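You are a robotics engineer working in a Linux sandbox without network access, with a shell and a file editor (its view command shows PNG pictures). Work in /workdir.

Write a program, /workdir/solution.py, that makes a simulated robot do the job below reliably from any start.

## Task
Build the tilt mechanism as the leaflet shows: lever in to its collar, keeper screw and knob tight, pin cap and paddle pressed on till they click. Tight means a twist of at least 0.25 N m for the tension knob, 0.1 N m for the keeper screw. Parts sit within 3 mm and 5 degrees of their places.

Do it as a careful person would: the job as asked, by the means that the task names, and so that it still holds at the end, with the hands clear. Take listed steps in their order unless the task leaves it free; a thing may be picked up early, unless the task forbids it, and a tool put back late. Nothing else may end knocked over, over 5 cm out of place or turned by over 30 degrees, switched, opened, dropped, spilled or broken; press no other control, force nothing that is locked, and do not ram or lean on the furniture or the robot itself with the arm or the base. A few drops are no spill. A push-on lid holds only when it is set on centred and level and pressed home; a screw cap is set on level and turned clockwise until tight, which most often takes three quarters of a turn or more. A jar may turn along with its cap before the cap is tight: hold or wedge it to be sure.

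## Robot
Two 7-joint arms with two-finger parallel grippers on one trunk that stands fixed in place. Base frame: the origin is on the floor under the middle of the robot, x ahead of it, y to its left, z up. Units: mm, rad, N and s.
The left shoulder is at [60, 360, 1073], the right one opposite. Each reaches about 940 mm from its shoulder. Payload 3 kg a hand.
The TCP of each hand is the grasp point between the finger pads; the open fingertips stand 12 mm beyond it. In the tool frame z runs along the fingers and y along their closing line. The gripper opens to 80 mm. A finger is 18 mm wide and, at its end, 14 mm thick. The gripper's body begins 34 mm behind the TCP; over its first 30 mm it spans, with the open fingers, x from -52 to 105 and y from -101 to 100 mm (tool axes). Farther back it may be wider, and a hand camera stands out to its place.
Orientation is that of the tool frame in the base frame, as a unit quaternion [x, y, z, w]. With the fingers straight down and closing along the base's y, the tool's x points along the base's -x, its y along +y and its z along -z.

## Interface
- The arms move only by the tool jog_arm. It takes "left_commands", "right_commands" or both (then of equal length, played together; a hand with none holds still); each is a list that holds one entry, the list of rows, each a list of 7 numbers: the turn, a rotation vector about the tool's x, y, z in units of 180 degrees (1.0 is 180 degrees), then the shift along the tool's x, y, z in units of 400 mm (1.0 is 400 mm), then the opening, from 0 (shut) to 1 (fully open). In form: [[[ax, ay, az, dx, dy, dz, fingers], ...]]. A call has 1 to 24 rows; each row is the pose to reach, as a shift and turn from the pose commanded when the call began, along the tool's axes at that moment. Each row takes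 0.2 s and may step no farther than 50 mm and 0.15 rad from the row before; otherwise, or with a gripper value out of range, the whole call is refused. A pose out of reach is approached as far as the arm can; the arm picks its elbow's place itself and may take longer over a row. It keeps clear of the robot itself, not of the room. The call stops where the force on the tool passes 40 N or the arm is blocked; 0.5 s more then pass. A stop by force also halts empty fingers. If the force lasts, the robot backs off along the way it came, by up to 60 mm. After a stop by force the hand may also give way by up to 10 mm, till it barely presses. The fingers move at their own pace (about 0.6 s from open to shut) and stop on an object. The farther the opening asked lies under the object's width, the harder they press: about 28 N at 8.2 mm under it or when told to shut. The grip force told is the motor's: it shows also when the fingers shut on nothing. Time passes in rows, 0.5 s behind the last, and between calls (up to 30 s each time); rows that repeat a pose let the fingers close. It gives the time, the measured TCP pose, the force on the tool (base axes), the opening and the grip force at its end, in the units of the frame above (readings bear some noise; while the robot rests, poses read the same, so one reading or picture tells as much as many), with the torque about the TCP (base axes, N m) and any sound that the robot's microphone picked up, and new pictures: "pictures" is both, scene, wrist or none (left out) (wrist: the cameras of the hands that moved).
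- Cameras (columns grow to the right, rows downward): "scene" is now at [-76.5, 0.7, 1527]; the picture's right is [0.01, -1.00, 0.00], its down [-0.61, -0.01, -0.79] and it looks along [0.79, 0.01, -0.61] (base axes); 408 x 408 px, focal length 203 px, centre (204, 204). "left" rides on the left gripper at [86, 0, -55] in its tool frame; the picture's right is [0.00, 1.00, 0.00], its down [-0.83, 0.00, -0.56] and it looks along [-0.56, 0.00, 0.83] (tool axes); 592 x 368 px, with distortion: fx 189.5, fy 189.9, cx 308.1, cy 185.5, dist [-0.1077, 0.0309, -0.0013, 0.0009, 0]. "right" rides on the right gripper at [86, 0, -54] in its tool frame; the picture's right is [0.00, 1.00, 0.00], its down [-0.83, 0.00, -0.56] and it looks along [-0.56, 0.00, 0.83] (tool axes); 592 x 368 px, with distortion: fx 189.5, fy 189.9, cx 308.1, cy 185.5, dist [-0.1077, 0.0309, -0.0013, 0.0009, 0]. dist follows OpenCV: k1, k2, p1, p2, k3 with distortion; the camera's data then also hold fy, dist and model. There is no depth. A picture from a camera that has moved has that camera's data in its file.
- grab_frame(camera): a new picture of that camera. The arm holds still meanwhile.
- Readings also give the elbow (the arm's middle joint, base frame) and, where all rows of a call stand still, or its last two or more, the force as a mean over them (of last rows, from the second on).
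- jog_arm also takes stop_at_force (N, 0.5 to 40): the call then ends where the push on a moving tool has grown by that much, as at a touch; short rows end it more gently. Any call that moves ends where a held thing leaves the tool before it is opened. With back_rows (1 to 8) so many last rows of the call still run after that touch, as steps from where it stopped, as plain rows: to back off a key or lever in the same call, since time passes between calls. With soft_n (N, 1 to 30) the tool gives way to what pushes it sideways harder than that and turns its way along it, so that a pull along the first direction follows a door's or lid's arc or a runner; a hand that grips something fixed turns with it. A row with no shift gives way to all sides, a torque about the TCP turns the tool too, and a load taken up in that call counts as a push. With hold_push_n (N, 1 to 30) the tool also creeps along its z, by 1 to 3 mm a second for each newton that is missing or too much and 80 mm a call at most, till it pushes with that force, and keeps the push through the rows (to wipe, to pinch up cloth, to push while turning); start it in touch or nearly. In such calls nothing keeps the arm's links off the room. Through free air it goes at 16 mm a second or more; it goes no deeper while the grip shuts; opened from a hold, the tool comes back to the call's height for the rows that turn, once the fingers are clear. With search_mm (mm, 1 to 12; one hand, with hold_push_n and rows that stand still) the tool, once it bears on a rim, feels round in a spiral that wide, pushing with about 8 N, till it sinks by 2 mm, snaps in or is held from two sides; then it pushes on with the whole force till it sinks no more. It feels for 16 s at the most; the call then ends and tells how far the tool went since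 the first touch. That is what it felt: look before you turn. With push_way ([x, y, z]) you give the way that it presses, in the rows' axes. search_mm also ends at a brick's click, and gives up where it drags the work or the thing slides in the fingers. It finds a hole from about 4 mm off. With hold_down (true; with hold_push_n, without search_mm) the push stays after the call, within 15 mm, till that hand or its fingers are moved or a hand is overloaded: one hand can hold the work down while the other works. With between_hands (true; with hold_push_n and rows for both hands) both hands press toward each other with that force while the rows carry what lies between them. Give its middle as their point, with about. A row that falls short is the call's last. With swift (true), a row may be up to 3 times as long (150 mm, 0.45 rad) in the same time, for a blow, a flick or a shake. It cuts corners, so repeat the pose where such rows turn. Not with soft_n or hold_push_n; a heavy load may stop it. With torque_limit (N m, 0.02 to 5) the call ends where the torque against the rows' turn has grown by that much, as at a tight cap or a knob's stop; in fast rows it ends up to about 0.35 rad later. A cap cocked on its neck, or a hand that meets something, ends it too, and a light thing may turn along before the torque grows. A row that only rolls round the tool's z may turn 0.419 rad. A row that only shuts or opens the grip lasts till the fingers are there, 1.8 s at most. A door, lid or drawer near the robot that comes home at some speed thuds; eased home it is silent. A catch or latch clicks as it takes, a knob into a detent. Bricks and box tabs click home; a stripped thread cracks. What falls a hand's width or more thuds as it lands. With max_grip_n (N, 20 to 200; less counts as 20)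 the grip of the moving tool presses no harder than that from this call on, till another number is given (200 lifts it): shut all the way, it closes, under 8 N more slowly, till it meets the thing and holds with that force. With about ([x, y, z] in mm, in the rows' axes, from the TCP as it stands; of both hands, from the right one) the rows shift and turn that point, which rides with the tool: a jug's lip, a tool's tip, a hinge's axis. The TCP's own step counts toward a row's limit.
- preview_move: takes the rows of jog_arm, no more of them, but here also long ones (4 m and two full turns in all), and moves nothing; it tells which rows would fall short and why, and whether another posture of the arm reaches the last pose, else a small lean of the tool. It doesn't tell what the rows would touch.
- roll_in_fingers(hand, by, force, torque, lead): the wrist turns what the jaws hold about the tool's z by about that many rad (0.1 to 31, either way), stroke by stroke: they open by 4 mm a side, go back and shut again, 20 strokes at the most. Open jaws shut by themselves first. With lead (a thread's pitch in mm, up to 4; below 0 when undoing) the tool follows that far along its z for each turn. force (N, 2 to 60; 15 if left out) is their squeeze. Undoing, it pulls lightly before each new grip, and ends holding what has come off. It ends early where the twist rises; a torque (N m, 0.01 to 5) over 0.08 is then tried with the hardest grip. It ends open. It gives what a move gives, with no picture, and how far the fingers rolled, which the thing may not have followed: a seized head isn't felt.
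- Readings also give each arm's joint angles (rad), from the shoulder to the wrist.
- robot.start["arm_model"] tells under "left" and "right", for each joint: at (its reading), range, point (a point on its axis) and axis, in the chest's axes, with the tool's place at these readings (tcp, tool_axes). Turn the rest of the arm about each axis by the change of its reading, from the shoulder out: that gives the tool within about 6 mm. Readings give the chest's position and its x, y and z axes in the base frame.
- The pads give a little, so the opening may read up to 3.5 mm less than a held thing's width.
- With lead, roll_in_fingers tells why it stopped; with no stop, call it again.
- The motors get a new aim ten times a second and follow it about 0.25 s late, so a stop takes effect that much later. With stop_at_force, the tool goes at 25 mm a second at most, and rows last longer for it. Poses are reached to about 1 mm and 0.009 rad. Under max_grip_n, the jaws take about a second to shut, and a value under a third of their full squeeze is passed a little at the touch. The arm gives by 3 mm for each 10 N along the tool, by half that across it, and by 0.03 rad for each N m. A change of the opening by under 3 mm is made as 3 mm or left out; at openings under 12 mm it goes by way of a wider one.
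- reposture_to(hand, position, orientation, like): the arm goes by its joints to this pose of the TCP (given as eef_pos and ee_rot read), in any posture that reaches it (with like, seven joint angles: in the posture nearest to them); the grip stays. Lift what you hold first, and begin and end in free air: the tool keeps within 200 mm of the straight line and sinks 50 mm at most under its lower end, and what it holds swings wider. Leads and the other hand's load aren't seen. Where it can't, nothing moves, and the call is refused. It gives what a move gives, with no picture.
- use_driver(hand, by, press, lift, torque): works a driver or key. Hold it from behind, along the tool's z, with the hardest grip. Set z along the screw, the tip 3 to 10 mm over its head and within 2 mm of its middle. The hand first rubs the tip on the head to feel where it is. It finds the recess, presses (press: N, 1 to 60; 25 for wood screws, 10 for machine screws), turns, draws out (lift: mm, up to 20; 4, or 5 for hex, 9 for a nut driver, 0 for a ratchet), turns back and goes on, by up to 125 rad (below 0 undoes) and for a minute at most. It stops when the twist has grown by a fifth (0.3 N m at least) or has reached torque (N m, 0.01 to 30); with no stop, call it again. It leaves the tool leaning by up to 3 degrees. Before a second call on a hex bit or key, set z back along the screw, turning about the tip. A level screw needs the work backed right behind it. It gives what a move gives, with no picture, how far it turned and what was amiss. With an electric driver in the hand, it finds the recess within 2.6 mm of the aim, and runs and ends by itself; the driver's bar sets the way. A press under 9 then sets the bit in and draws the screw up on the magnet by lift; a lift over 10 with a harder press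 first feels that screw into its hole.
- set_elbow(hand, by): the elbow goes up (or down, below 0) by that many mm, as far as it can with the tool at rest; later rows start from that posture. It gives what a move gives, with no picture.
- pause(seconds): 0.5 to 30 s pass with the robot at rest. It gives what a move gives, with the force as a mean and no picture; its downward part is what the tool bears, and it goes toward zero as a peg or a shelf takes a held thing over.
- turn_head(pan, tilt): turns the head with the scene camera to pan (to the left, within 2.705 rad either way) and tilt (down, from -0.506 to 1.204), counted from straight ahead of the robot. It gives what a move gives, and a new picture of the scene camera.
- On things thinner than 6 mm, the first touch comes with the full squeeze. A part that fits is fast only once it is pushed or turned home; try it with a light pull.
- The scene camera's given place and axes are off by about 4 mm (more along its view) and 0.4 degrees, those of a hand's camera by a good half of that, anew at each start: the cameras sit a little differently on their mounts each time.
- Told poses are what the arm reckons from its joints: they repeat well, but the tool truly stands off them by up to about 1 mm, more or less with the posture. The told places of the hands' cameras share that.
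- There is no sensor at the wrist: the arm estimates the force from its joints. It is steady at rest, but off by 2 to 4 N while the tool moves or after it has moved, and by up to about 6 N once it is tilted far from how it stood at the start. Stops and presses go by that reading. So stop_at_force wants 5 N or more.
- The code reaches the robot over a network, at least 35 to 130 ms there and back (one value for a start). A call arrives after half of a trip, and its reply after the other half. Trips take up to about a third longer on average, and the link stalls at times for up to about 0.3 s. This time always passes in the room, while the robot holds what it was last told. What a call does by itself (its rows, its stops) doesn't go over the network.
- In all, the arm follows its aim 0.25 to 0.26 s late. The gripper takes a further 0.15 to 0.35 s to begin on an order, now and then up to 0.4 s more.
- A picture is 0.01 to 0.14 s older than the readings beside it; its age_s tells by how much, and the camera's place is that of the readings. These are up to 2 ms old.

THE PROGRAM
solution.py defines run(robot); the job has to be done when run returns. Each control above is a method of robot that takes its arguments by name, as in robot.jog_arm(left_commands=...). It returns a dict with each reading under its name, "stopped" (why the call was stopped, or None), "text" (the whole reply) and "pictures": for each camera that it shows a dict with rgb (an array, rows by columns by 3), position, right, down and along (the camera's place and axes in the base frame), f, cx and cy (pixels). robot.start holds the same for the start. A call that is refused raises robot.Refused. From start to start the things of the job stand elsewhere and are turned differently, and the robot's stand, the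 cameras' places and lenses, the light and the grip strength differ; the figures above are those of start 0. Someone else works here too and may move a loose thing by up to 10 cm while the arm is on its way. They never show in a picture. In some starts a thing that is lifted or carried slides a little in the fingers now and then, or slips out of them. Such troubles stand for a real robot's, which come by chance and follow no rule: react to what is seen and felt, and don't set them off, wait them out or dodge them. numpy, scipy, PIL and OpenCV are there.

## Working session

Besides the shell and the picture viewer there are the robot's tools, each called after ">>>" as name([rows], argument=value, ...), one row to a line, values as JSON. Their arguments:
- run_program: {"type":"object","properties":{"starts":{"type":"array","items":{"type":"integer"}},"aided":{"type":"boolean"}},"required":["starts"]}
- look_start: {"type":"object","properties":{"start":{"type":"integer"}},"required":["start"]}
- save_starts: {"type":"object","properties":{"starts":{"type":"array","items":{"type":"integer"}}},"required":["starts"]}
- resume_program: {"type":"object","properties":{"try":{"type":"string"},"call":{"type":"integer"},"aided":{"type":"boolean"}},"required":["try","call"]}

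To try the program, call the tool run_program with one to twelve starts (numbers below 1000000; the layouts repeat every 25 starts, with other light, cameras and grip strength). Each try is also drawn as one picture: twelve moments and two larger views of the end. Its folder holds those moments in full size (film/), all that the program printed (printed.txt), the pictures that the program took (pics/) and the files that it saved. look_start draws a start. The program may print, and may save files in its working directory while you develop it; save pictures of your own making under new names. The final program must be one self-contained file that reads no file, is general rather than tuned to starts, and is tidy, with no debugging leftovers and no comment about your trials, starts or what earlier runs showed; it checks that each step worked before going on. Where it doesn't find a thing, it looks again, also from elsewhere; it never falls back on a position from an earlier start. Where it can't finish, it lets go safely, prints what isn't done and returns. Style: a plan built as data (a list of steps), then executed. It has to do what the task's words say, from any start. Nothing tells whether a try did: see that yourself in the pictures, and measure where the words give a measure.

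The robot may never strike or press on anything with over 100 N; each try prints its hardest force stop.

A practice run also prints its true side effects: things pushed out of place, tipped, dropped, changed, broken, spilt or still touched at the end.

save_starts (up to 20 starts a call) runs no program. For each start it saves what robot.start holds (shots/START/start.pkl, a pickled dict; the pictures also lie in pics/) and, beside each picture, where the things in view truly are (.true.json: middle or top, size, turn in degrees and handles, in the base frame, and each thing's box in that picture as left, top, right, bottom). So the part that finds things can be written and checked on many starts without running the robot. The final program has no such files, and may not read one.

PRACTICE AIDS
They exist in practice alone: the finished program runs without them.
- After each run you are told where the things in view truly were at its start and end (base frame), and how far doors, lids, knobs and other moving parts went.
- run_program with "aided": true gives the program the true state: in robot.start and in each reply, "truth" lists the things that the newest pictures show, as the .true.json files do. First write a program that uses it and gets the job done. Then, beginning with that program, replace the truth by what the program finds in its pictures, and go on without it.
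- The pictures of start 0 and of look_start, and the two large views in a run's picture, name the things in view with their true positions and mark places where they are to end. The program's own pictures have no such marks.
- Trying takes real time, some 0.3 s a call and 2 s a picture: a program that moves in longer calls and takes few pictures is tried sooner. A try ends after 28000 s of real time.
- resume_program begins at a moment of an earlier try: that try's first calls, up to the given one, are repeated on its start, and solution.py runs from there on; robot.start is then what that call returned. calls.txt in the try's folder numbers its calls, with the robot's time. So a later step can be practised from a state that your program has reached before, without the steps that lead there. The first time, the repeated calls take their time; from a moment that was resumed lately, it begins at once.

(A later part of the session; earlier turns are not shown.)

View /workdir/runs/002_start1/pics/000_right.png

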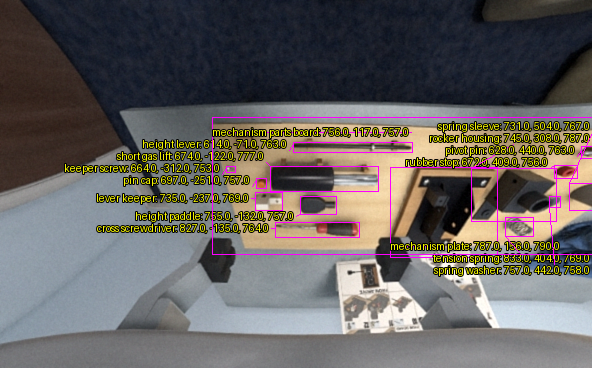

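```bash
cd /workdir; mkdir -p dev tmp; cat > dev/table.py <<'E'
import json,glob,collections
T=collections.defaultdict(dict)
for s in range(25):
    for f in glob.glob(f'shots/{s}/pics/*.true.json'):
        for t in json.load(open(f))['things']:
            T[t['name']][s]=t
for n in T:
    print(n)
    for s,t in sorted(T[n].items()):
        print('  ',s,{k:v for k,v in t.items() if k not in('name','box')})
E
python3 dev/table.py | sed "s/'//g; s/\.0//g"
```

```text
mechanism plate
   0 {centre: [790, 40, 790], size: [176, 250, 82], yaw: -90, tilt: 0, foot_top_z: [749, 831]}
   1 {centre: [787, 156, 790], size: [176, 250, 82], yaw: -91, tilt: 0, foot_top_z: [749, 831]}
   2 {centre: [798, 141, 790], size: [176, 250, 82], yaw: -89, tilt: 0, foot_top_z: [749, 831]}
   3 {centre: [778, 61, 790], size: [176, 250, 82], yaw: 86, tilt: 0, foot_top_z: [749, 831]}
   4 {centre: [797, 143, 790], size: [176, 250, 82], yaw: -89, tilt: 0, foot_top_z: [749, 831]}
   5 {centre: [801, 56, 790], size: [176, 250, 82], yaw: 90, tilt: 0, foot_top_z: [749, 831]}
   6 {centre: [790, 90, 790], size: [176, 250, 82], yaw: -90, tilt: 0, foot_top_z: [749, 831]}
   7 {centre: [790, 40, 790], size: [176, 250, 82], yaw: -90, tilt: 0, foot_top_z: [749, 831]}
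   8 {centre: [822, 128, 790], size: [176, 250, 82], yaw: -91, tilt: 0, foot_top_z: [749, 831]}
   9 {centre: [790, 90, 790], size: [176, 250, 82], yaw: -90, tilt: 0, foot_top_z: [749, 831]}
   10 {centre: [838, 19, 790], size: [176, 250, 82], yaw: -170, tilt: 0, foot_top_z: [749, 831]}
   11 {centre: [855, 19, 790], size: [176, 250, 82], yaw: 176, tilt: 0, foot_top_z: [749, 831]}
   12 {centre: [790, 90, 790], size: [176, 250, 82], yaw: -90, tilt: 0, foot_top_z: [749, 831]}
   13 {centre: [791, 23, 790], size: [176, 250, 82], yaw: 5, tilt: 0, foot_top_z: [749, 831]}
   14 {centre: [790, 40, 790], size: [176, 250, 82], yaw: -90, tilt: 0, foot_top_z: [749, 831]}
   15 {centre: [793, 48, 790], size: [176, 250, 82], yaw: -91, tilt: 0, foot_top_z: [749, 831]}
   16 {centre: [792, 48, 790], size: [176, 250, 82], yaw: -91, tilt: 0, foot_top_z: [749, 831]}
   17 {centre: [711, 31, 790], size: [176, 250, 82], yaw: 81, tilt: 0, foot_top_z: [749, 831]}
   18 {centre: [790, 40, 790], size: [176, 250, 82], yaw: -90, tilt: 0, foot_top_z: [749, 831]}
   19 {centre: [790, 140, 790], size: [176, 250, 82], yaw: -90, tilt: 0, foot_top_z: [749, 831]}
rubber stop
   0 {centre: [793, 190, 756], size: [22, 21, 14], yaw: -55, tilt: 0, foot_top_z: [749, 763]}
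   1 {centre: [672, 409, 756], size: [22, 21, 14], yaw: 87, tilt: 0, foot_top_z: [749, 763]}
   2 {centre: [837, 315, 756], size: [22, 21, 14], yaw: -48, tilt: 0, foot_top_z: [749, 763]}
   3 {centre: [829, 363, 756], size: [22, 21, 14], yaw: 136, tilt: 0, foot_top_z: [749, 763]}
   4 {centre: [677, 261, 756], size: [22, 21, 14], yaw: -46, tilt: 0, foot_top_z: [749, 763]}
   5 {centre: [872, 332, 756], size: [22, 21, 14], yaw: 140, tilt: 0, foot_top_z: [749, 763]}
   6 {centre: [666, 316, 756], size: [22, 21, 14], yaw: -2, tilt: 0, foot_top_z: [749, 763]}
   7 {centre: [875, 160, 756], size: [22, 21, 14], yaw: -20, tilt: 0, foot_top_z: [749, 763]}
   8 {centre: [822, 295, 756], size: [22, 21, 14], yaw: -95, tilt: 0, foot_top_z: [749, 763]}
   9 {centre: [687, 220, 756], size: [22, 21, 14], yaw: -64, tilt: 0, foot_top_z: [749, 763]}
   10 {centre: [656, 120, 756], size: [22, 21, 14], yaw: -17, tilt: 0, foot_top_z: [749, 763]}
   11 {centre: [703, 32, 756], size: [22, 21, 14], yaw: 122, tilt: 0, foot_top_z: [749, 763]}
   12 {centre: [642, 159, 756], size: [22, 21, 14], yaw: -94, tilt: 0, foot_top_z: [749, 763]}
   13 {centre: [814, 234, 756], size: [22, 21, 14], yaw: 87, tilt: 0, foot_top_z: [749, 763]}
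   14 {centre: [760, 224, 756], size: [22, 21, 14], yaw: -109, tilt: 0, foot_top_z: [749, 763]}
   15 {centre: [813, 368, 756], size: [22, 21, 14], yaw: 93, tilt: 0, foot_top_z: [749, 763]}
   16 {centre: [796, 278, 756], size: [22, 21, 14], yaw: -77, tilt: 0, foot_top_z: [749, 763]}
   17 {centre: [680, 279, 756], size: [22, 21, 14], yaw: -88, tilt: 0, foot_top_z: [749, 763]}
   18 {centre: [798, 346, 756], size: [22, 21, 14], yaw: -2, tilt: 0, foot_top_z: [749, 763]}
   19 {centre: [664, 470, 756], size: [22, 21, 14], yaw: -90, tilt: 0, foot_top_z: [749, 763]}
rocker housing
   0 {centre: [883, 233, 787], size: [58, 150, 77], yaw: 175, tilt: 0, foot_top_z: [749, 826]}
   1 {centre: [745, 308, 787], size: [58, 150, 77], yaw: -94, tilt: 0, foot_top_z: [749, 826]}
   2 {centre: [701, 299, 787], size: [58, 150, 77], yaw: -89, tilt: 0, foot_top_z: [749, 826]}
   3 {centre: [701, 205, 787], size: [58, 150, 77], yaw: -91, tilt: 0, foot_top_z: [749, 826]}
   4 {centre: [711, 320, 787], size: [58, 150, 77], yaw: -89, tilt: 0, foot_top_z: [749, 826]}
   5 {centre: [704, 193, 787], size: [58, 150, 77], yaw: -91, tilt: 0, foot_top_z: [749, 826]}
   6 {centre: [695, 250, 787], size: [58, 150, 77], yaw: -90, tilt: 0, foot_top_z: [749, 826]}
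   7 {centre: [728, 210, 787], size: [58, 150, 77], yaw: -120, tilt: 0, foot_top_z: [749, 826]}
   8 {centre: [695, 300, 787], size: [58, 150, 77], yaw: -90, tilt: 0, foot_top_z: [749, 826]}
   9 {centre: [858, 242, 787], size: [58, 150, 77], yaw: -96, tilt: 0, foot_top_z: [749, 826]}
   10 {centre: [695, 200, 787], size: [58, 150, 77], yaw: -90, tilt: 0, foot_top_z: [749, 826]}
   11 {centre: [656, 186, 787], size: [58, 150, 77], yaw: -102, tilt: 0, foot_top_z: [749, 826]}
   12 {centre: [695, 250, 787], size: [58, 150, 77], yaw: -90, tilt: 0, foot_top_z: [749, 826]}
   13 {centre: [695, 200, 787], size: [58, 150, 77], yaw: -90, tilt: 0, foot_top_z: [749, 826]}
   14 {centre: [638, 183, 787], size: [58, 150, 77], yaw: 90, tilt: 0, foot_top_z: [749, 826]}
   15 {centre: [838, 200, 787], size: [58, 150, 77], yaw: -80, tilt: 0, foot_top_z: [749, 826]}
   16 {centre: [700, 210, 787], size: [58, 150, 77], yaw: -91, tilt: 0, foot_top_z: [749, 826]}
   17 {centre: [700, 190, 787], size: [58, 150, 77], yaw: -91, tilt: 0, foot_top_z: [749, 826]}
   18 {centre: [714, 198, 787], size: [58, 150, 77], yaw: 91, tilt: 0, foot_top_z: [749, 826]}
   19 {centre: [695, 300, 787], size: [58, 150, 77], yaw: -90, tilt: 0, foot_top_z: [749, 826]}
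pivot pin
   0 {centre: [626, 321, 763], size: [16, 16, 92], yaw: -180, tilt: 90, foot_top_z: [754, 772]}
   1 {centre: [628, 440, 763], size: [16, 16, 92], yaw: 179, tilt: 90, foot_top_z: [754, 772]}
   2 {centre: [630, 419, 763], size: [16, 16, 92], yaw: -179, tilt: 90, foot_top_z: [754, 772]}
   3 {centre: [634, 327, 763], size: [16, 16, 92], yaw: 179, tilt: 90, foot_top_z: [754, 772]}
   4 {centre: [627, 421, 763], size: [16, 16, 92], yaw: -179, tilt: 90, foot_top_z: [754, 772]}
   5 {centre: [636, 315, 763], size: [16, 16, 92], yaw: 179, tilt: 90, foot_top_z: [754, 772]}
   6 {centre: [626, 371, 763], size: [16, 16, 92], yaw: -180, tilt: 90, foot_top_z: [754, 772]}
   7 {centre: [626, 321, 763], size: [16, 16, 92], yaw: -180, tilt: 90, foot_top_z: [754, 772]}
   8 {centre: [626, 421, 763], size: [16, 16, 92], yaw: -180, tilt: 90, foot_top_z: [754, 772]}
   9 {centre: [626, 371, 763], size: [16, 16, 92], yaw: -180, tilt: 90, foot_top_z: [754, 772]}
   10 {centre: [626, 321, 763], size: [16, 16, 92], yaw: -180, tilt: 90, foot_top_z: [754, 772]}
   11 {centre: [626, 321, 763], size: [16, 16, 92], yaw: -180, tilt: 90, foot_top_z: [754, 772]}
   12 {centre: [626, 371, 763], size: [16, 16, 92], yaw: -180, tilt: 90, foot_top_z: [754, 772]}
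   13 {centre: [625, 321, 763], size: [16, 16, 92], yaw: -180, tilt: 90, foot_top_z: [754, 772]}
   14 {centre: [626, 321, 763], size: [16, 16, 92], yaw: -180, tilt: 90, foot_top_z: [754, 772]}
   15 {centre: [633, 331, 763], size: [16, 16, 92], yaw: 179, tilt: 90, foot_top_z: [754, 772]}
   16 {centre: [633, 333, 763], size: [16, 16, 92], yaw: 179, tilt: 90, foot_top_z: [754, 772]}
   17 {centre: [633, 312, 763], size: [16, 16, 92], yaw: 179, tilt: 90, foot_top_z: [754, 772]}
   18 {centre: [626, 321, 763], size: [16, 16, 92], yaw: -180, tilt: 90, foot_top_z: [754, 772]}
   19 {centre: [626, 421, 763], size: [16, 16, 92], yaw: -180, tilt: 90, foot_top_z: [754, 772]}
tension spring
   0 {centre: [742, 238, 769], size: [35, 33, 40], yaw: -172, tilt: 0, foot_top_z: [749, 789]}
   1 {centre: [833, 404, 769], size: [35, 33, 40], yaw: -6, tilt: 0, foot_top_z: [749, 789]}
   2 {centre: [845, 413, 769], size: [35, 33, 40], yaw: -106, tilt: 0, foot_top_z: [749, 789]}
   3 {centre: [823, 274, 769], size: [35, 33, 40], yaw: -175, tilt: 0, foot_top_z: [749, 789]}
   4 {centre: [823, 278, 769], size: [35, 33, 40], yaw: -116, tilt: 0, foot_top_z: [749, 789]}
   5 {centre: [890, 245, 769], size: [35, 33, 40], yaw: -18, tilt: 0, foot_top_z: [749, 789]}
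   6 {centre: [805, 368, 769], size: [35, 33, 40], yaw: -98, tilt: 0, foot_top_z: [749, 789]}
   7 {centre: [685, 328, 769], size: [35, 33, 40], yaw: -90, tilt: 0, foot_top_z: [749, 789]}
   8 {centre: [836, 383, 769], size: [35, 33, 40], yaw: 147, tilt: 0, foot_top_z: [749, 789]}
   9 {centre: [810, 378, 769], size: [35, 33, 40], yaw: 109, tilt: 0, foot_top_z: [749, 789]}
   10 {centre: [820, 357, 769], size: [35, 33, 40], yaw: 137, tilt: 0, foot_top_z: [749, 789]}
   11 {centre: [818, 260, 769], size: [35, 33, 40], yaw: 159, tilt: 0, foot_top_z: [749, 789]}
   12 {centre: [863, 263, 769], size: [35, 33, 40], yaw: -93, tilt: 0, foot_top_z: [749, 789]}
   13 {centre: [868, 296, 769], size: [35, 33, 40], yaw: -79, tilt: 0, foot_top_z: [749, 789]}
   14 {centre: [862, 287, 769], size: [35, 33, 40], yaw: 7, tilt: 0, foot_top_z: [749, 789]}
   15 {centre: [869, 378, 769], size: [35, 33, 40], yaw: -151, tilt: 0, foot_top_z: [749, 789]}
   16 {centre: [863, 299, 769], size: [35, 33, 40], yaw: 111, tilt: 0, foot_top_z: [749, 789]}
   17 {centre: [820, 248, 769], size: [35, 33, 40], yaw: 27, tilt: 0, foot_top_z: [749, 789]}
   18 {centre: [699, 295, 769], size: [35, 33, 40], yaw: 49, tilt: 0, foot_top_z: [749, 789]}
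   19 {centre: [841, 361, 769], size: [35, 33, 40], yaw: -8, tilt: 0, foot_top_z: [749, 789]}
spring sleeve
   0 {centre: [668, 465, 764], size: [46, 46, 37], yaw: -113, tilt: 16, foot_top_z: [738, 790]}
   1 {centre: [731, 504, 767], size: [46, 46, 37], yaw: -91, tilt: 0, foot_top_z: [749, 786]}
   2 {centre: [703, 543, 767], size: [46, 46, 37], yaw: -46, tilt: 0, foot_top_z: [749, 786]}
   3 {centre: [854, 440, 767], size: [46, 46, 37], yaw: 24, tilt: 0, foot_top_z: [749, 786]}
   4 {centre: [801, 515, 767], size: [46, 46, 37], yaw: -76, tilt: 0, foot_top_z: [749, 786]}
   5 {centre: [611, 455, 764], size: [46, 46, 37], yaw: -32, tilt: 16, foot_top_z: [737, 791]}
   6 {centre: [839, 483, 767], size: [46, 46, 37], yaw: 41, tilt: 0, foot_top_z: [749, 786]}
   7 {centre: [650, 423, 767], size: [46, 46, 37], yaw: -44, tilt: 0, foot_top_z: [749, 786]}
   8 {centre: [633, 523, 767], size: [46, 46, 37], yaw: 38, tilt: 0, foot_top_z: [749, 786]}
   9 {centre: [576, 263, 765], size: [46, 46, 37], yaw: -79, tilt: 22, foot_top_z: [738, 793]}
   10 {centre: [672, 445, 767], size: [46, 46, 37], yaw: 139, tilt: 0, foot_top_z: [749, 786]}
   11 {centre: [714, 437, 767], size: [46, 46, 37], yaw: 169, tilt: 0, foot_top_z: [749, 786]}
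   12 {centre: [569, 282, 764], size: [46, 46, 37], yaw: 70, tilt: 16, foot_top_z: [738, 790]}
   13 {centre: [663, 459, 765], size: [46, 46, 37], yaw: 72, tilt: 22, foot_top_z: [738, 793]}
   14 {centre: [634, 462, 765], size: [46, 46, 37], yaw: 56, tilt: 18, foot_top_z: [737, 792]}
   15 {centre: [659, 457, 767], size: [46, 46, 37], yaw: -101, tilt: 0, foot_top_z: [749, 786]}
   16 {centre: [724, 438, 767], size: [46, 46, 37], yaw: 91, tilt: 0, foot_top_z: [749, 786]}
   17 {centre: [601, 448, 764], size: [46, 46, 37], yaw: -129, tilt: 15, foot_top_z: [738, 790]}
   18 {centre: [570, 280, 764], size: [46, 46, 37], yaw: -9, tilt: 16, foot_top_z: [739, 789]}
   19 {centre: [701, 560, 765], size: [46, 46, 37], yaw: 137, tilt: 20, foot_top_z: [736, 794]}
spring washer
   0 {centre: [755, 325, 758], size: [35, 33, 5], yaw: -90, tilt: 0, foot_top_z: [756, 761]}
   1 {centre: [757, 442, 758], size: [35, 33, 5], yaw: -91, tilt: 0, foot_top_z: [756, 761]}
   2 {centre: [759, 425, 758], size: [35, 33, 5], yaw: -89, tilt: 0, foot_top_z: [756, 761]}
   3 {centre: [763, 328, 758], size: [35, 33, 5], yaw: -91, tilt: 0, foot_top_z: [756, 761]}
   4 {centre: [756, 427, 758], size: [35, 33, 5], yaw: -89, tilt: 0, foot_top_z: [756, 761]}
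   5 {centre: [765, 317, 758], size: [35, 33, 5], yaw: -91, tilt: 0, foot_top_z: [756, 761]}
   6 {centre: [755, 375, 758], size: [35, 33, 5], yaw: -90, tilt: 0, foot_top_z: [756, 761]}
   7 {centre: [755, 325, 758], size: [35, 33, 5], yaw: -90, tilt: 0, foot_top_z: [756, 761]}
   8 {centre: [755, 425, 758], size: [35, 33, 5], yaw: -90, tilt: 0, foot_top_z: [756, 761]}
   9 {centre: [755, 375, 758], size: [35, 33, 5], yaw: -90, tilt: 0, foot_top_z: [756, 761]}
   10 {centre: [755, 325, 758], size: [35, 33, 5], yaw: -90, tilt: 0, foot_top_z: [756, 761]}
   11 {centre: [755, 325, 758], size: [35, 33, 5], yaw: -90, tilt: 0, foot_top_z: [756, 761]}
   12 {centre: [755, 375, 758], size: [35, 33, 5], yaw: -90, tilt: 0, foot_top_z: [756, 761]}
   13 {centre: [755, 325, 758], size: [35, 33, 5], yaw: -90, tilt: 0, foot_top_z: [756, 761]}
   14 {centre: [755, 325, 758], size: [35, 33, 5], yaw: -90, tilt: 0, foot_top_z: [756, 761]}
   15 {centre: [762, 333, 758], size: [35, 33, 5], yaw: -91, tilt: 0, foot_top_z: [756, 761]}
   16 {centre: [763, 334, 758], size: [35, 33, 5], yaw: -91, tilt: 0, foot_top_z: [756, 761]}
   17 {centre: [762, 314, 758], size: [35, 33, 5], yaw: -91, tilt: 0, foot_top_z: [756, 761]}
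   18 {centre: [755, 325, 758], size: [35, 33, 5], yaw: -90, tilt: 0, foot_top_z: [756, 761]}
   19 {centre: [755, 425, 758], size: [35, 33, 5], yaw: -90, tilt: 0, foot_top_z: [756, 761]}
height lever
   0 {centre: [621, -190, 763], size: [18, 18, 220], yaw: -180, tilt: 90, foot_top_z: [752, 773]}
   1 {centre: [614, -71, 763], size: [18, 18, 220], yaw: 179, tilt: 90, foot_top_z: [752, 773]}
   2 {centre: [632, -92, 763], size: [18, 18, 220], yaw: -179, tilt: 90, foot_top_z: [752, 773]}
   3 {centre: [619, -184, 763], size: [18, 18, 220], yaw: 179, tilt: 90, foot_top_z: [752, 773]}
   4 {centre: [632, -90, 763], size: [18, 18, 220], yaw: -179, tilt: 90, foot_top_z: [752, 773]}
   5 {centre: [625, -196, 763], size: [18, 18, 220], yaw: 179, tilt: 90, foot_top_z: [752, 773]}
   6 {centre: [621, -140, 763], size: [18, 18, 220], yaw: -180, tilt: 90, foot_top_z: [752, 773]}
   7 {centre: [621, -190, 763], size: [18, 18, 220], yaw: -180, tilt: 90, foot_top_z: [752, 773]}
   8 {centre: [621, -90, 763], size: [18, 18, 220], yaw: -180, tilt: 90, foot_top_z: [752, 773]}
   9 {centre: [621, -140, 763], size: [18, 18, 220], yaw: -180, tilt: 90, foot_top_z: [752, 773]}
   10 {centre: [621, -190, 763], size: [18, 18, 220], yaw: -180, tilt: 90, foot_top_z: [752, 773]}
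   11 {centre: [621, -190, 763], size: [18, 18, 220], yaw: -180, tilt: 90, foot_top_z: [752, 773]}
   12 {centre: [621, -140, 763], size: [18, 18, 220], yaw: -180, tilt: 90, foot_top_z: [752, 773]}
   13 {centre: [622, -190, 763], size: [18, 18, 220], yaw: -180, tilt: 90, foot_top_z: [752, 773]}
   14 {centre: [621, -190, 763], size: [18, 18, 220], yaw: -180, tilt: 90, foot_top_z: [752, 773]}
   15 {centre: [620, -180, 763], size: [18, 18, 220], yaw: 179, tilt: 90, foot_top_z: [752, 773]}
   16 {centre: [618, -178, 763], size: [18, 18, 220], yaw: 179, tilt: 90, foot_top_z: [752, 773]}
< truncated lines 166-170 >
...re: [678, -375, 769], size: [15, 52, 40], yaw: 100, tilt: 0, foot_top_z: [749, 789]}
   1 {centre: [735, -237, 769], size: [15, 52, 40], yaw: -179, tilt: 0, foot_top_z: [749, 789]}
   2 {centre: [740, 9, 769], size: [15, 52, 40], yaw: -149, tilt: 0, foot_top_z: [749, 789]}
   3 {centre: [721, -398, 769], size: [15, 52, 40], yaw: -110, tilt: 0, foot_top_z: [749, 789]}
   4 {centre: [713, -304, 769], size: [15, 52, 40], yaw: -89, tilt: 0, foot_top_z: [749, 789]}
   5 {centre: [737, -393, 769], size: [15, 52, 40], yaw: -27, tilt: 0, foot_top_z: [749, 789]}
   6 {centre: [793, -112, 769], size: [15, 52, 40], yaw: 176, tilt: 0, foot_top_z: [749, 789]}
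   7 {centre: [694, -386, 769], size: [15, 52, 40], yaw: 63, tilt: 0, foot_top_z: [749, 789]}
   8 {centre: [688, -281, 769], size: [15, 52, 40], yaw: 87, tilt: 0, foot_top_z: [749, 789]}
   9 {centre: [687, -321, 769], size: [15, 52, 40], yaw: 103, tilt: 0, foot_top_z: [749, 789]}
   10 {centre: [765, -408, 769], size: [15, 52, 40], yaw: -44, tilt: 0, foot_top_z: [749, 789]}
   11 {centre: [770, -401, 769], size: [15, 52, 40], yaw: 139, tilt: 0, foot_top_z: [749, 789]}
   12 {centre: [686, -331, 769], size: [15, 52, 40], yaw: -91, tilt: 0, foot_top_z: [749, 789]}
   13 {centre: [811, -399, 769], size: [15, 52, 40], yaw: 127, tilt: 0, foot_top_z: [749, 789]}
   14 {centre: [727, -377, 769], size: [15, 52, 40], yaw: -127, tilt: 0, foot_top_z: [749, 789]}
   15 {centre: [756, -138, 769], size: [15, 52, 40], yaw: 88, tilt: 0, foot_top_z: [749, 789]}
   16 {centre: [766, -125, 769], size: [15, 52, 40], yaw: 106, tilt: 0, foot_top_z: [749, 789]}
   17 {centre: [658, -377, 769], size: [15, 52, 40], yaw: -98, tilt: 0, foot_top_z: [749, 789]}
   18 {centre: [811, -400, 769], size: [15, 52, 40], yaw: 136, tilt: 0, foot_top_z: [749, 789]}
   19 {centre: [779, -214, 769], size: [15, 52, 40], yaw: 77, tilt: 0, foot_top_z: [749, 789]}
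short gas lift
   0 {centre: [682, -240, 777], size: [50, 49, 200], yaw: 0, tilt: 90, foot_top_z: [752, 802]}
   1 {centre: [674, -122, 777], size: [50, 49, 200], yaw: -1, tilt: 90, foot_top_z: [752, 802]}
   2 {centre: [694, -141, 777], size: [50, 49, 200], yaw: 1, tilt: 90, foot_top_z: [752, 802]}
   3 {centre: [679, -235, 777], size: [50, 49, 200], yaw: -1, tilt: 90, foot_top_z: [752, 802]}
   4 {centre: [695, -139, 777], size: [50, 49, 200], yaw: 1, tilt: 90, foot_top_z: [752, 802]}
   5 {centre: [686, -247, 777], size: [50, 49, 200], yaw: 0, tilt: 90, foot_top_z: [752, 802]}
   6 {centre: [682, -190, 777], size: [50, 49, 200], yaw: 0, tilt: 90, foot_top_z: [752, 802]}
   7 {centre: [682, -240, 777], size: [50, 49, 200], yaw: 0, tilt: 90, foot_top_z: [752, 802]}
   8 {centre: [682, -140, 777], size: [50, 49, 200], yaw: 0, tilt: 90, foot_top_z: [752, 802]}
   9 {centre: [682, -190, 777], size: [50, 49, 200], yaw: 0, tilt: 90, foot_top_z: [752, 802]}
   10 {centre: [682, -240, 777], size: [50, 49, 200], yaw: 0, tilt: 90, foot_top_z: [752, 802]}
   11 {centre: [682, -240, 777], size: [50, 49, 200], yaw: 1, tilt: 90, foot_top_z: [752, 802]}
   12 {centre: [682, -190, 777], size: [50, 49, 200], yaw: 0, tilt: 90, foot_top_z: [752, 802]}
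   13 {centre: [683, -240, 777], size: [50, 49, 200], yaw: 0, tilt: 90, foot_top_z: [752, 802]}
   14 {centre: [682, -240, 777], size: [50, 49, 200], yaw: 0, tilt: 90, foot_top_z: [752, 802]}
   15 {centre: [680, -231, 777], size: [50, 49, 200], yaw: -1, tilt: 90, foot_top_z: [752, 802]}
   16 {centre: [679, -229, 777], size: [50, 49, 200], yaw: -1, tilt: 90, foot_top_z: [752, 802]}
   17 {centre: [680, -249, 777], size: [50, 49, 200], yaw: 0, tilt: 90, foot_top_z: [752, 802]}
   18 {centre: [682, -240, 777], size: [50, 49, 200], yaw: 0, tilt: 90, foot_top_z: [752, 802]}
   19 {centre: [682, -140, 777], size: [50, 49, 200], yaw: 0, tilt: 90, foot_top_z: [752, 802]}
pin cap
   0 {centre: [793, -341, 757], size: [17, 17, 17], yaw: -54, tilt: 0, foot_top_z: [749, 766]}
   1 {centre: [697, -251, 757], size: [17, 17, 17], yaw: -127, tilt: 0, foot_top_z: [749, 766]}
   2 {centre: [732, -282, 757], size: [17, 17, 17], yaw: 96, tilt: 0, foot_top_z: [749, 766]}
   3 {centre: [750, -346, 757], size: [17, 17, 17], yaw: -91, tilt: 0, foot_top_z: [749, 766]}
   4 {centre: [815, -296, 757], size: [17, 17, 17], yaw: 156, tilt: 0, foot_top_z: [749, 766]}
   5 {centre: [780, -404, 757], size: [17, 17, 17], yaw: -160, tilt: 0, foot_top_z: [749, 766]}
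   6 {centre: [780, -302, 757], size: [17, 17, 17], yaw: 22, tilt: 0, foot_top_z: [749, 766]}
   7 {centre: [766, -178, 757], size: [17, 17, 17], yaw: 175, tilt: 0, foot_top_z: [749, 766]}
   8 {centre: [775, -82, 757], size: [17, 17, 17], yaw: -156, tilt: 0, foot_top_z: [749, 766]}
   9 {centre: [787, -136, 757], size: [17, 17, 17], yaw: -179, tilt: 0, foot_top_z: [749, 766]}
   10 {centre: [781, -342, 757], size: [17, 17, 17], yaw: -54, tilt: 0, foot_top_z: [749, 766]}
   11 {centre: [793, -318, 757], size: [17, 17, 17], yaw: 147, tilt: 0, foot_top_z: [749, 766]}
   12 {centre: [824, -334, 757], size: [17, 17, 17], yaw: 60, tilt: 0, foot_top_z: [749, 766]}
   13 {centre: [781, -349, 757], size: [17, 17, 17], yaw: 105, tilt: 0, foot_top_z: [749, 766]}
   14 {centre: [784, -340, 757], size: [17, 17, 17], yaw: 12, tilt: 0, foot_top_z: [749, 766]}
   15 {centre: [689, -382, 757], size: [17, 17, 17], yaw: -110, tilt: 0, foot_top_z: [749, 766]}
   16 {centre: [708, -91, 757], size: [17, 17, 17], yaw: -70, tilt: 0, foot_top_z: [749, 766]}
   17 {centre: [859, -126, 757], size: [17, 17, 17], yaw: 99, tilt: 0, foot_top_z: [749, 766]}
   18 {centre: [740, -113, 757], size: [17, 17, 17], yaw: -9, tilt: 0, foot_top_z: [749, 766]}
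   19 {centre: [795, -282, 757], size: [17, 17, 17], yaw: 83, tilt: 0, foot_top_z: [749, 766]}
tension knob
   0 {centre: [799, 399, 770], size: [54, 54, 42], yaw: 126, tilt: 0, foot_top_z: [749, 791]}
   1 {centre: [573, 552, 765], size: [54, 54, 42], yaw: -74, tilt: 22, foot_top_z: [733, 797]}
   2 {centre: [788, 497, 770], size: [54, 54, 42], yaw: -55, tilt: 0, foot_top_z: [749, 791]}
   3 {centre: [617, 430, 770], size: [54, 54, 42], yaw: -41, tilt: 0, foot_top_z: [749, 791]}
   4 {centre: [601, 508, 770], size: [54, 54, 42], yaw: -87, tilt: 0, foot_top_z: [749, 791]}
   5 {centre: [764, 434, 770], size: [54, 54, 42], yaw: -114, tilt: 0, foot_top_z: [749, 791]}
   6 {centre: [662, 516, 765], size: [54, 54, 42], yaw: 74, tilt: 22, foot_top_z: [733, 797]}
   7 {centre: [847, 422, 770], size: [54, 54, 42], yaw: -44, tilt: 0, foot_top_z: [749, 791]}
   8 {centre: [762, 538, 770], size: [54, 54, 42], yaw: 33, tilt: 0, foot_top_z: [749, 791]}
   9 {centre: [787, 462, 770], size: [54, 54, 42], yaw: -113, tilt: 0, foot_top_z: [749, 791]}
   10 {centre: [753, 405, 770], size: [54, 54, 42], yaw: -90, tilt: 0, foot_top_z: [749, 791]}
   11 {centre: [851, 419, 770], size: [54, 54, 42], yaw: -132, tilt: 0, foot_top_z: [749, 791]}
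   12 {centre: [722, 468, 770], size: [54, 54, 42], yaw: 31, tilt: 0, foot_top_z: [749, 791]}
   13 {centre: [813, 407, 770], size: [54, 54, 42], yaw: 107, tilt: 0, foot_top_z: [749, 791]}
   14 {centre: [711, 412, 770], size: [54, 54, 42], yaw: 2, tilt: 0, foot_top_z: [749, 791]}
   15 {centre: [741, 410, 770], size: [54, 54, 42], yaw: 55, tilt: 0, foot_top_z: [749, 791]}
   16 {centre: [852, 410, 770], size: [54, 54, 42], yaw: 117, tilt: 0, foot_top_z: [749, 791]}
   17 {centre: [732, 397, 770], size: [54, 54, 42], yaw: -53, tilt: 0, foot_top_z: [749, 791]}
   18 {centre: [697, 467, 765], size: [54, 54, 42], yaw: -50, tilt: 20, foot_top_z: [732, 798]}
   19 {centre: [784, 514, 770], size: [54, 54, 42], yaw: -113, tilt: 0, foot_top_z: [749, 791]}
keeper screw
   0 {centre: [626, -462, 744], size: [11, 11, 16], yaw: 16, tilt: 76, foot_top_z: [736, 753]}
   1 {centre: [664, -312, 753], size: [11, 11, 16], yaw: 12, tilt: 76, foot_top_z: [745, 762]}
   2 {centre: [614, -334, 753], size: [11, 11, 16], yaw: 26, tilt: 75, foot_top_z: [746, 761]}
   3 {centre: [552, -212, 744], size: [11, 11, 16], yaw: -31, tilt: 76, foot_top_z: [736, 753]}
   5 {centre: [617, -352, 753], size: [11, 11, 16], yaw: 146, tilt: 76, foot_top_z: [745, 762]}
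   6 {centre: [577, -279, 744], size: [11, 11, 16], yaw: 148, tilt: 76, foot_top_z: [736, 753]}
   7 {centre: [702, -436, 753], size: [11, 11, 16], yaw: 141, tilt: 75, foot_top_z: [746, 761]}
   9 {centre: [616, -390, 753], size: [11, 11, 16], yaw: -169, tilt: 76, foot_top_z: [745, 762]}
   10 {centre: [572, -258, 744], size: [11, 11, 16], yaw: 90, tilt: 76, foot_top_z: [736, 753]}
   11 {centre: [704, -443, 753], size: [11, 11, 16], yaw: 60, tilt: 75, foot_top_z: [746, 761]}
   12 {centre: [581, -353, 744], size: [11, 11, 16], yaw: -121, tilt: 76, foot_top_z: [736, 753]}
   13 {centre: [691, -414, 753], size: [11, 11, 16], yaw: -118, tilt: 76, foot_top_z: [745, 762]}
   14 {centre: [683, -435, 753], size: [11, 11, 16], yaw: -55, tilt: 76, foot_top_z: [745, 762]}
   15 {centre: [563, -258, 744], size: [11, 11, 16], yaw: 164, tilt: 76, foot_top_z: [736, 753]}
   16 {centre: [572, -185, 744], size: [11, 11, 16], yaw: 171, tilt: 76, foot_top_z: [736, 753]}
   17 {centre: [575, -184, 748], size: [11, 11, 16], yaw: 165, tilt: 180, foot_top_z: [740, 756]}
   18 {centre: [679, -419, 753], size: [11, 11, 16], yaw: 118, tilt: 76, foot_top_z: [745, 762]}
height paddle
   0 {centre: [763, -249, 757], size: [16, 44, 78], yaw: 97, tilt: 90, foot_top_z: [749, 765]}
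   1 {centre: [755, -132, 757], size: [16, 44, 78], yaw: 93, tilt: 90, foot_top_z: [749, 765]}
   2 {centre: [775, -149, 757], size: [16, 44, 78], yaw: 95, tilt: 90, foot_top_z: [749, 765]}
   3 {centre: [760, -246, 757], size: [16, 44, 78], yaw: 92, tilt: 90, foot_top_z: [749, 765]}
   4 {centre: [776, -146, 757], size: [16, 44, 78], yaw: 95, tilt: 90, foot_top_z: [749, 765]}
   5 {centre: [767, -257, 757], size: [16, 44, 78], yaw: 94, tilt: 90, foot_top_z: [749, 765]}
   6 {centre: [763, -199, 757], size: [16, 44, 78], yaw: 94, tilt: 90, foot_top_z: [749, 765]}
   7 {centre: [763, -249, 757], size: [16, 44, 78], yaw: 94, tilt: 90, foot_top_z: [749, 765]}
   8 {centre: [763, -149, 757], size: [16, 44, 78], yaw: 96, tilt: 90, foot_top_z: [749, 765]}
   9 {centre: [763, -199, 757], size: [16, 44, 78], yaw: 96, tilt: 90, foot_top_z: [749, 765]}
   10 {centre: [763, -249, 757], size: [16, 44, 78], yaw: 97, tilt: 90, foot_top_z: [749, 765]}
   11 {centre: [763, -249, 757], size: [16, 44, 78], yaw: 98, tilt: 90, foot_top_z: [749, 765]}
   12 {centre: [763, -199, 757], size: [16, 44, 78], yaw: 94, tilt: 90, foot_top_z: [749, 765]}
   13 {centre: [764, -249, 757], size: [16, 44, 78], yaw: 95, tilt: 90, foot_top_z: [749, 765]}
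   14 {centre: [763, -249, 757], size: [16, 44, 78], yaw: 93, tilt: 90, foot_top_z: [749, 765]}
   15 {centre: [761, -241, 757], size: [16, 44, 78], yaw: 95, tilt: 90, foot_top_z: [749, 765]}
   16 {centre: [759, -240, 757], size: [16, 44, 78], yaw: 93, tilt: 90, foot_top_z: [749, 765]}
   17 {centre: [761, -260, 757], size: [16, 44, 78], yaw: 87, tilt: 90, foot_top_z: [749, 765]}
   18 {centre: [763, -249, 757], size: [16, 44, 78], yaw: 94, tilt: 90, foot_top_z: [749, 765]}
   19 {centre: [763, -149, 757], size: [16, 44, 78], yaw: 94, tilt: 90, foot_top_z: [749, 765]}
cross screwdriver
   1 {centre: [827, -135, 764], size: [204, 34, 31], yaw: -91, tilt: 0, foot_top_z: [749, 780], handles: [[828, -78, 764]]}
   2 {centre: [847, -149, 764], size: [204, 34, 31], yaw: -89, tilt: 0, foot_top_z: [749, 780], handles: [[846, -92, 764]]}
   3 {centre: [832, -248, 764], size: [204, 34, 31], yaw: -91, tilt: 0, foot_top_z: [749, 780], handles: [[833, -192, 764]]}
   4 {centre: [848, -146, 764], size: [204, 34, 31], yaw: -89, tilt: 0, foot_top_z: [749, 780], handles: [[847, -89, 764]]}
   5 {centre: [839, -259, 764], size: [204, 34, 31], yaw: -91, tilt: 0, foot_top_z: [749, 780], handles: [[840, -202, 764]]}
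   6 {centre: [835, -200, 764], size: [204, 34, 31], yaw: -90, tilt: 0, foot_top_z: [749, 780], handles: [[835, -144, 764]]}
   7 {centre: [835, -250, 764], size: [204, 34, 31], yaw: -90, tilt: 0, foot_top_z: [749, 780], handles: [[835, -194, 764]]}
   8 {centre: [835, -150, 764], size: [204, 34, 31], yaw: -90, tilt: 0, foot_top_z: [749, 780], handles: [[835, -94, 764]]}
   10 {centre: [835, -250, 764], size: [204, 34, 31], yaw: -90, tilt: 0, foot_top_z: [749, 780], handles: [[835, -194, 764]]}
   11 {centre: [835, -250, 764], size: [204, 34, 31], yaw: -90, tilt: 0, foot_top_z: [749, 780], handles: [[835, -194, 764]]}
   12 {centre: [835, -200, 764], size: [204, 34, 31], yaw: -90, tilt: 0, foot_top_z: [749, 780], handles: [[835, -144, 764]]}
   13 {centre: [836, -249, 764], size: [204, 34, 31], yaw: -90, tilt: 0, foot_top_z: [749, 780], handles: [[836, -193, 764]]}
   14 {centre: [835, -250, 764], size: [204, 34, 31], yaw: -90, tilt: 0, foot_top_z: [749, 780], handles: [[835, -194, 764]]}
   15 {centre: [833, -243, 764], size: [204, 34, 31], yaw: -91, tilt: 0, foot_top_z: [749, 780], handles: [[834, -187, 764]]}
   16 {centre: [831, -242, 764], size: [204, 34, 31], yaw: -91, tilt: 0, foot_top_z: [749, 780], handles: [[832, -186, 764]]}
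   17 {centre: [833, -262, 764], size: [204, 34, 31], yaw: -91, tilt: 0, foot_top_z: [749, 780], handles: [[834, -206, 764]]}
   18 {centre: [835, -250, 764], size: [204, 34, 31], yaw: -90, tilt: 0, foot_top_z: [749, 780], handles: [[835, -194, 764]]}
   19 {centre: [835, -150, 764], size: [204, 34, 31], yaw: -90, tilt: 0, foot_top_z: [749, 780], handles: [[835, -94, 764]]}
mechanism parts board
   1 {centre: [756, 117, 757], size: [900, 350, 34], yaw: -91, tilt: 0, foot_top_z: [740, 774]}
   2 {centre: [769, 100, 757], size: [900, 350, 34], yaw: -89, tilt: 0, foot_top_z: [740, 774]}
   3 {centre: [762, 3, 757], size: [900, 350, 34], yaw: -91, tilt: 0, foot_top_z: [740, 774]}
   5 {centre: [767, -8, 757], size: [900, 350, 34], yaw: -91, tilt: 0, foot_top_z: [740, 774]}
   6 {centre: [760, 50, 757], size: [900, 350, 34], yaw: -90, tilt: 0, foot_top_z: [740, 774]}
   7 {centre: [760, 0, 757], size: [900, 350, 34], yaw: -90, tilt: 0, foot_top_z: [740, 774]}
   8 {centre: [760, 100, 757], size: [900, 350, 34], yaw: -90, tilt: 0, foot_top_z: [740, 774]}
   9 {centre: [760, 50, 757], size: [900, 350, 34], yaw: -90, tilt: 0, foot_top_z: [740, 774]}
   11 {centre: [760, 0, 757], size: [900, 350, 34], yaw: -90, tilt: 0, foot_top_z: [740, 774]}
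   13 {centre: [761, 0, 757], size: [900, 350, 34], yaw: -90, tilt: 0, foot_top_z: [740, 774]}
   14 {centre: [760, 0, 757], size: [900, 350, 34], yaw: -90, tilt: 0, foot_top_z: [740, 774]}
   15 {centre: [762, 8, 757], size: [900, 350, 34], yaw: -91, tilt: 0, foot_top_z: [740, 774]}
   16 {centre: [761, 9, 757], size: [900, 350, 34], yaw: -91, tilt: 0, foot_top_z: [740, 774]}
   17 {centre: [762, -11, 757], size: [900, 350, 34], yaw: -91, tilt: 0, foot_top_z: [740, 774]}
   18 {centre: [760, 0, 757], size: [900, 350, 34], yaw: -90, tilt: 0, foot_top_z: [740, 774]}
```

```bash
cd /workdir; python3 -c "
from PIL import Image
im=Image.open('shots/0/pics/000_scene.png').crop((90,140,310,270)).resize((1320,780),Image.LANCZOS); im.save('tmp/a.png')
im=Image.open('shots/0/pics/000_right.png').crop((190,130,592,340)).rotate(180).resize((1608,840),Image.LANCZOS); im.save('tmp/b.png')
"
```

```text
(no output)
```

View /workdir/tmp/b.png

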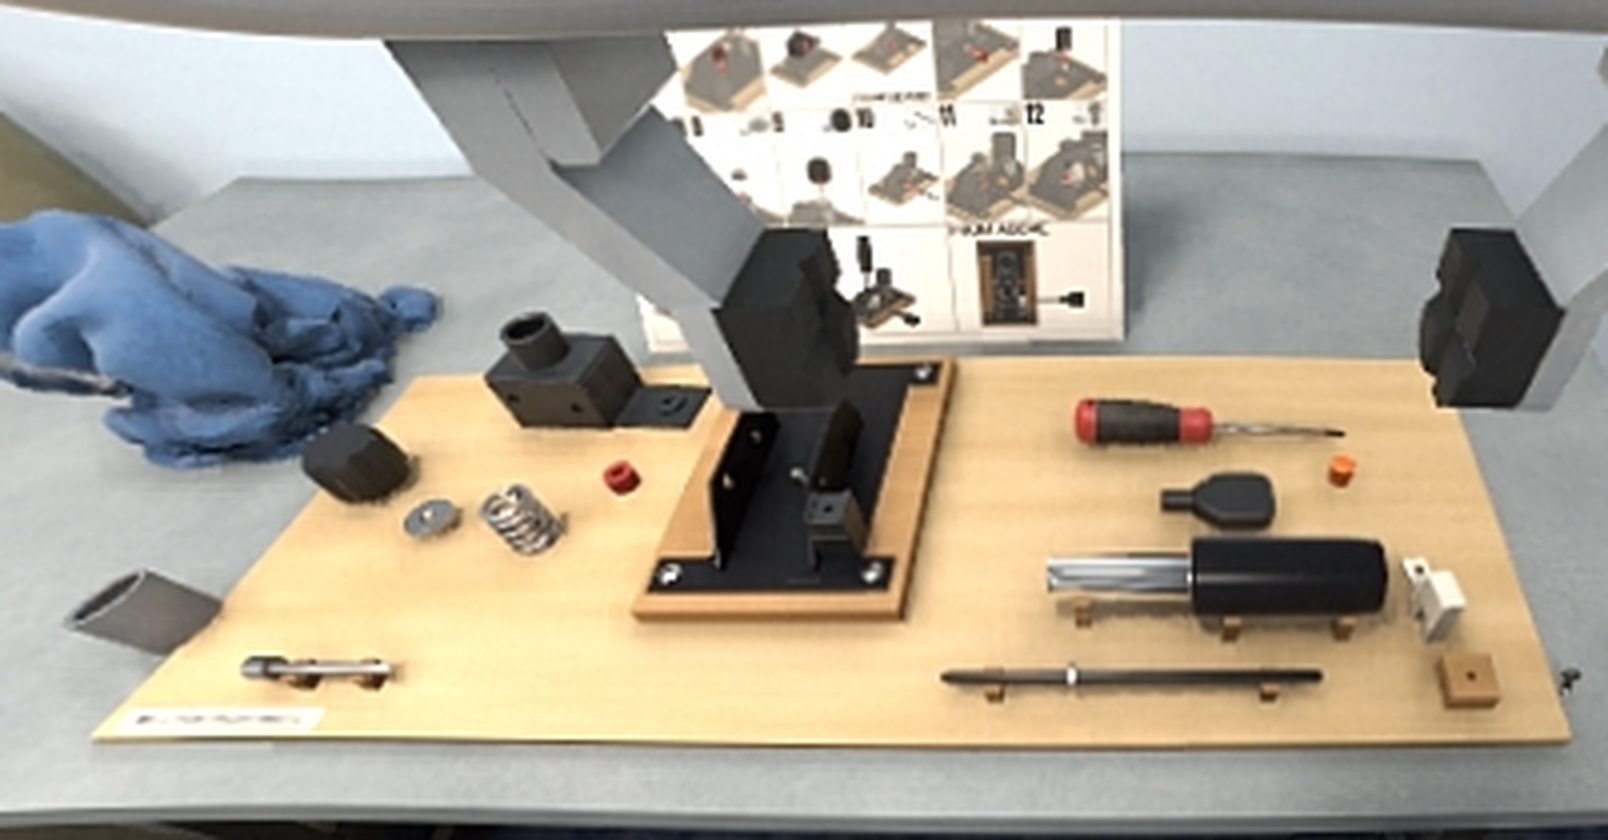

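```bash
cd /workdir; cat > dev/explib.py <<'E'
import numpy as np, time, os, sys, pickle
from scipy.spatial.transform import Rotation as Rot
def rv(v): return Rot.from_rotvec(v).as_matrix()
def Rz(d): return rv([0,0,np.radians(d)])
def Ry(d): return rv([0,np.radians(d),0])
def Rx(d): return rv([np.radians(d),0,0])
DOWN=np.diag([-1.,1,-1])
class Arm:
    def __init__(s,robot,name):
        s.robot=robot; s.name=name; s.last=robot.start
        s.p=np.array(s.last[name+'_eef_pos'],float); s.R=Rot.from_quat(s.last[name+'_ee_rot']).as_matrix(); s.g=s.last[name+'_opening']
        s.g=min(s.g,80)
    def meas(s):
        return np.array(s.last[s.name+'_eef_pos'],float),Rot.from_quat(s.last[s.name+'_ee_rot']).as_matrix()
    def move(s,p=None,R=None,g=None,step=40,rstep=0.14,hold=0,**kw):
        p=s.p if p is None else np.array(p,float); R=s.R if R is None else R; g=s.g if g is None else g
        w=Rot.from_matrix(s.R.T@R).as_rotvec()
        n=int(max(1,np.ceil(np.linalg.norm(p-s.p)/step),np.ceil(np.linalg.norm(w)/rstep)))
        P=[(s.p+(p-s.p)*k/n,s.R@rv(w*k/n)) for k in range(1,n+1)]+[(p,R)]*hold
        while P:
            c,P=P[:20],P[20:]
            rows=[list(Rot.from_matrix(s.R.T@r).as_rotvec()/np.pi)+list(s.R.T@(q-s.p)/400)+[g/80] for q,r in c]
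            rows=[[float(x) for x in r] for r in rows]
            s.last=s.robot.jog_arm(**{s.name+'_commands':[rows]},**kw)
            s.p,s.R=c[-1]; s.g=g
            mp,mR=s.meas()
            if s.last['stopped']:
                print('stopped',s.last['stopped']); s.p,s.R=mp,mR; break
        mp,mR=s.meas()
        print(s.name,'err',np.round(mp-s.p,1),np.round(Rot.from_matrix(mR@s.R.T).as_rotvec(),4),'q',s.last[s.name+'_joint angles'],'F',s.last[s.name+'_force'])
        return s.last
    def cam_to(s,c,R,**kw):
        return s.move(np.array(c)-R@np.array([86,0,-55.]),R,**kw)
    def snap(s):
        return s.robot.grab_frame(camera=s.name)
E
cat dev/explib.py > solution.py; cat >> solution.py <<'E'
def run(robot):
    print(os.getcwd(), os.listdir('.'), sys.version, os.cpu_count(), os.path.exists('/workdir/dev'))
    print([a for a in dir(robot) if not a.startswith('_')])
    L=Arm(robot,'left'); Rr=Arm(robot,'right')
    L.move([450,420,1050])
    R=Ry(-25)@DOWN
    Rr.cam_to([700,20,1100],R); r=Rr.snap(); print(r['text'])
    R=Ry(-20)@DOWN
    for z,x in((1060,900),(990,880),(930,860)):
        for y in (150,20,-110):
            Rr.cam_to([x-30,y,z+30],R); Rr.snap()
    print(Rr.last['text'])
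E
```

```text
(no output)
```

>>> run_program(starts=[0], aided=true)

```text
start 0: the program ran to its end; ended at 22 s after 21 calls; force stops 0; side effects: none; picture: runs/003_start0/film.png
truly, at the start (base frame, mm): mechanism plate middle [790.0, 40.0, 790.0], turned -90.0 degrees; rubber stop middle [793.0, 190.0, 756.0], turned -55.0 degrees; rocker housing middle [883.0, 233.0, 787.0], turned 175.0 degrees; pivot pin middle [626.0, 321.0, 763.0], turned -180.0 degrees; tension spring middle [742.0, 238.0, 769.0], turned -172.0 degrees; spring sleeve middle [668.0, 465.0, 764.0], turned -113.0 degrees; spring washer middle [755.0, 325.0, 758.0], turned -90.0 degrees; height lever middle [621.0, -190.0, 763.0], turned -180.0 degrees; lever keeper middle [678.0, -375.0, 769.0], turned 100.0 degrees; short gas lift middle [682.0, -240.0, 777.0], turned 0.0 degrees; pin cap middle [793.0, -341.0, 757.0], turned -54.0 degrees; tension knob middle [799.0, 399.0, 770.0], turned 126.0 degrees; keeper screw middle [626.0, -462.0, 744.0], turned 16.0 degrees; height paddle middle [763.0, -249.0, 757.0], turned 97.0 degrees
truly, at the end (base frame, mm): mechanism plate middle [790.0, 40.0, 790.0], turned -90.0 degrees; rubber stop middle [793.0, 190.0, 756.0], turned -55.0 degrees; rocker housing middle [883.0, 233.0, 787.0], turned 175.0 degrees; pivot pin middle [626.0, 321.0, 763.0], turned -180.0 degrees; tension spring middle [742.0, 238.0, 769.0], turned -172.0 degrees; spring sleeve middle [668.0, 465.0, 764.0], turned -113.0 degrees; spring washer middle [755.0, 325.0, 758.0], turned -90.0 degrees; height lever middle [621.0, -190.0, 763.0], turned -180.0 degrees; lever keeper middle [678.0, -375.0, 769.0], turned 100.0 degrees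; short gas lift middle [682.0, -240.0, 777.0], turned 0.0 degrees; pin cap middle [793.0, -341.0, 757.0], turned -54.0 degrees; tension knob middle [799.0, 399.0, 770.0], turned 126.0 degrees; keeper screw middle [626.0, -462.0, 744.0], turned 16.0 degrees; height paddle middle [763.0, -249.0, 757.0], turned 97.0 degrees; cross screwdriver middle [835.0, -250.0, 764.0], turned -90.0 degrees; mechanism parts board middle [760.0, 0.0, 757.0], turned -90.0 degrees
/workdir/runs/003_start0 ['.link', 'solution.py', 'printed.txt', 'pics'] 3.13.15 (main, Aug  5 2026, 12:25:43) [GCC 15.3.0] 2 True
['Refused', 'start']
left err [ 0.6 -0.5  0.2] [0. 0. 0.] q [-0.033, -0.445, -0.113, 2.58, -0.058, 1.005, -0.103] F [-0.5, -0.7, -1.0]
right err [ 0.2 -1.1  0.2] [ 0.0024  0.0007 -0.0015] q [0.415, 0.787, 0.166, 0.984, -0.384, 1.016, 0.656] F [1.0, 0.0, -0.7]
taken
right err [-149.3 -116.7   16.7] [ 0.002  -0.074   0.0003] q [0.476, 1.073, 0.148, 0.478, -0.356, 1.232, 0.581] F [0.1, 0.7, 1.6]
right err [-149.6 -114.7   15.9] [ 0.    -0.074  0.   ] q [0.278, 0.635, 0.115, 1.25, -0.278, 0.876, 0.494] F [-0.8, 0.4, 1.4]
right err [-149.5 -114.5   16.7] [ 0.0039 -0.074   0.0007] q [0.089, 0.496, 0.122, 1.48, -0.188, 0.757, 0.293] F [0.6, 2.0, 0.9]
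right err [-143.7 -114.8   14.4] [ 0.    -0.074  0.   ] q [0.48, 0.887, 0.073, 0.991, -0.33, 0.916, 0.67] F [0.5, 1.4, 0.2]
right err [-144.  -115.5   15.3] [ 0.0023 -0.074  -0.0016] q [0.298, 0.634, 0.079, 1.429, -0.295, 0.698, 0.543] F [0.8, -1.1, 1.0]
right err [-143.8 -114.6   14.8] [ 0.0039 -0.074   0.0007] q [0.075, 0.518, 0.129, 1.634, -0.239, 0.585, 0.344] F [0.8, -0.1, 0.0]
right err [-138.5 -116.    13.5] [-0.0016 -0.074  -0.0023] q [0.487, 0.876, 0.054, 1.161, -0.363, 0.764, 0.737] F [3.1, 0.1, 0.2]
right err [-138.9 -115.2   13.2] [ 0.0039 -0.0763  0.0007] q [0.307, 0.663, 0.061, 1.545, -0.339, 0.555, 0.602] F [2.4, 2.1, 0.8]
right err [-139.8 -115.7   13.6] [ 0.0023 -0.074  -0.0016] q [0.077, 0.559, 0.119, 1.737, -0.3, 0.447, 0.408] F [1.3, 1.5, 1.5]
clock: 21.4
left_eef_pos: [450.6, 419.0, 1050.0]
left_ee_rot: [0.0, 1.0, 0.0, 0.0]
left_force: [-0.5, 0.4, -0.7]
left_moment: [0.1, -0.15, -0.07]
left_opening: 80.1
left_grasp_force: 0.1
left_joint angles: [-0.033, -0.447, -0.113, 2.581, -0.058, 1.005, -0.103]
left_elbow: [-3.0, 366.9, 1392.9]
right_eef_pos: [789.8, -225.7, 951.3]
right_ee_rot: [0.001, 0.978, 0.001, 0.21]
right_force: [1.3, 1.5, 1.5]
right_moment: [-0.19, 0.34, 0.1]
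right_opening: 80.1
right_grasp_force: 0.2
right_joint angles: [0.077, 0.559, 0.119, 1.737, -0.3, 0.447, 0.408]
right_elbow: [295.1, -332.0, 1297.9]
right joints allow a turn about the tool's z of: [2.443, -4.538]
chest position: [-0.1, 0.1, 1072.9]
chest axes: [[1.0, -0.0002, 0.0], [0.0002, 1.0, 0.0001], [0.0, -0.0001, 1.0]]
head pan, tilt: [0.009, 0.658]
```

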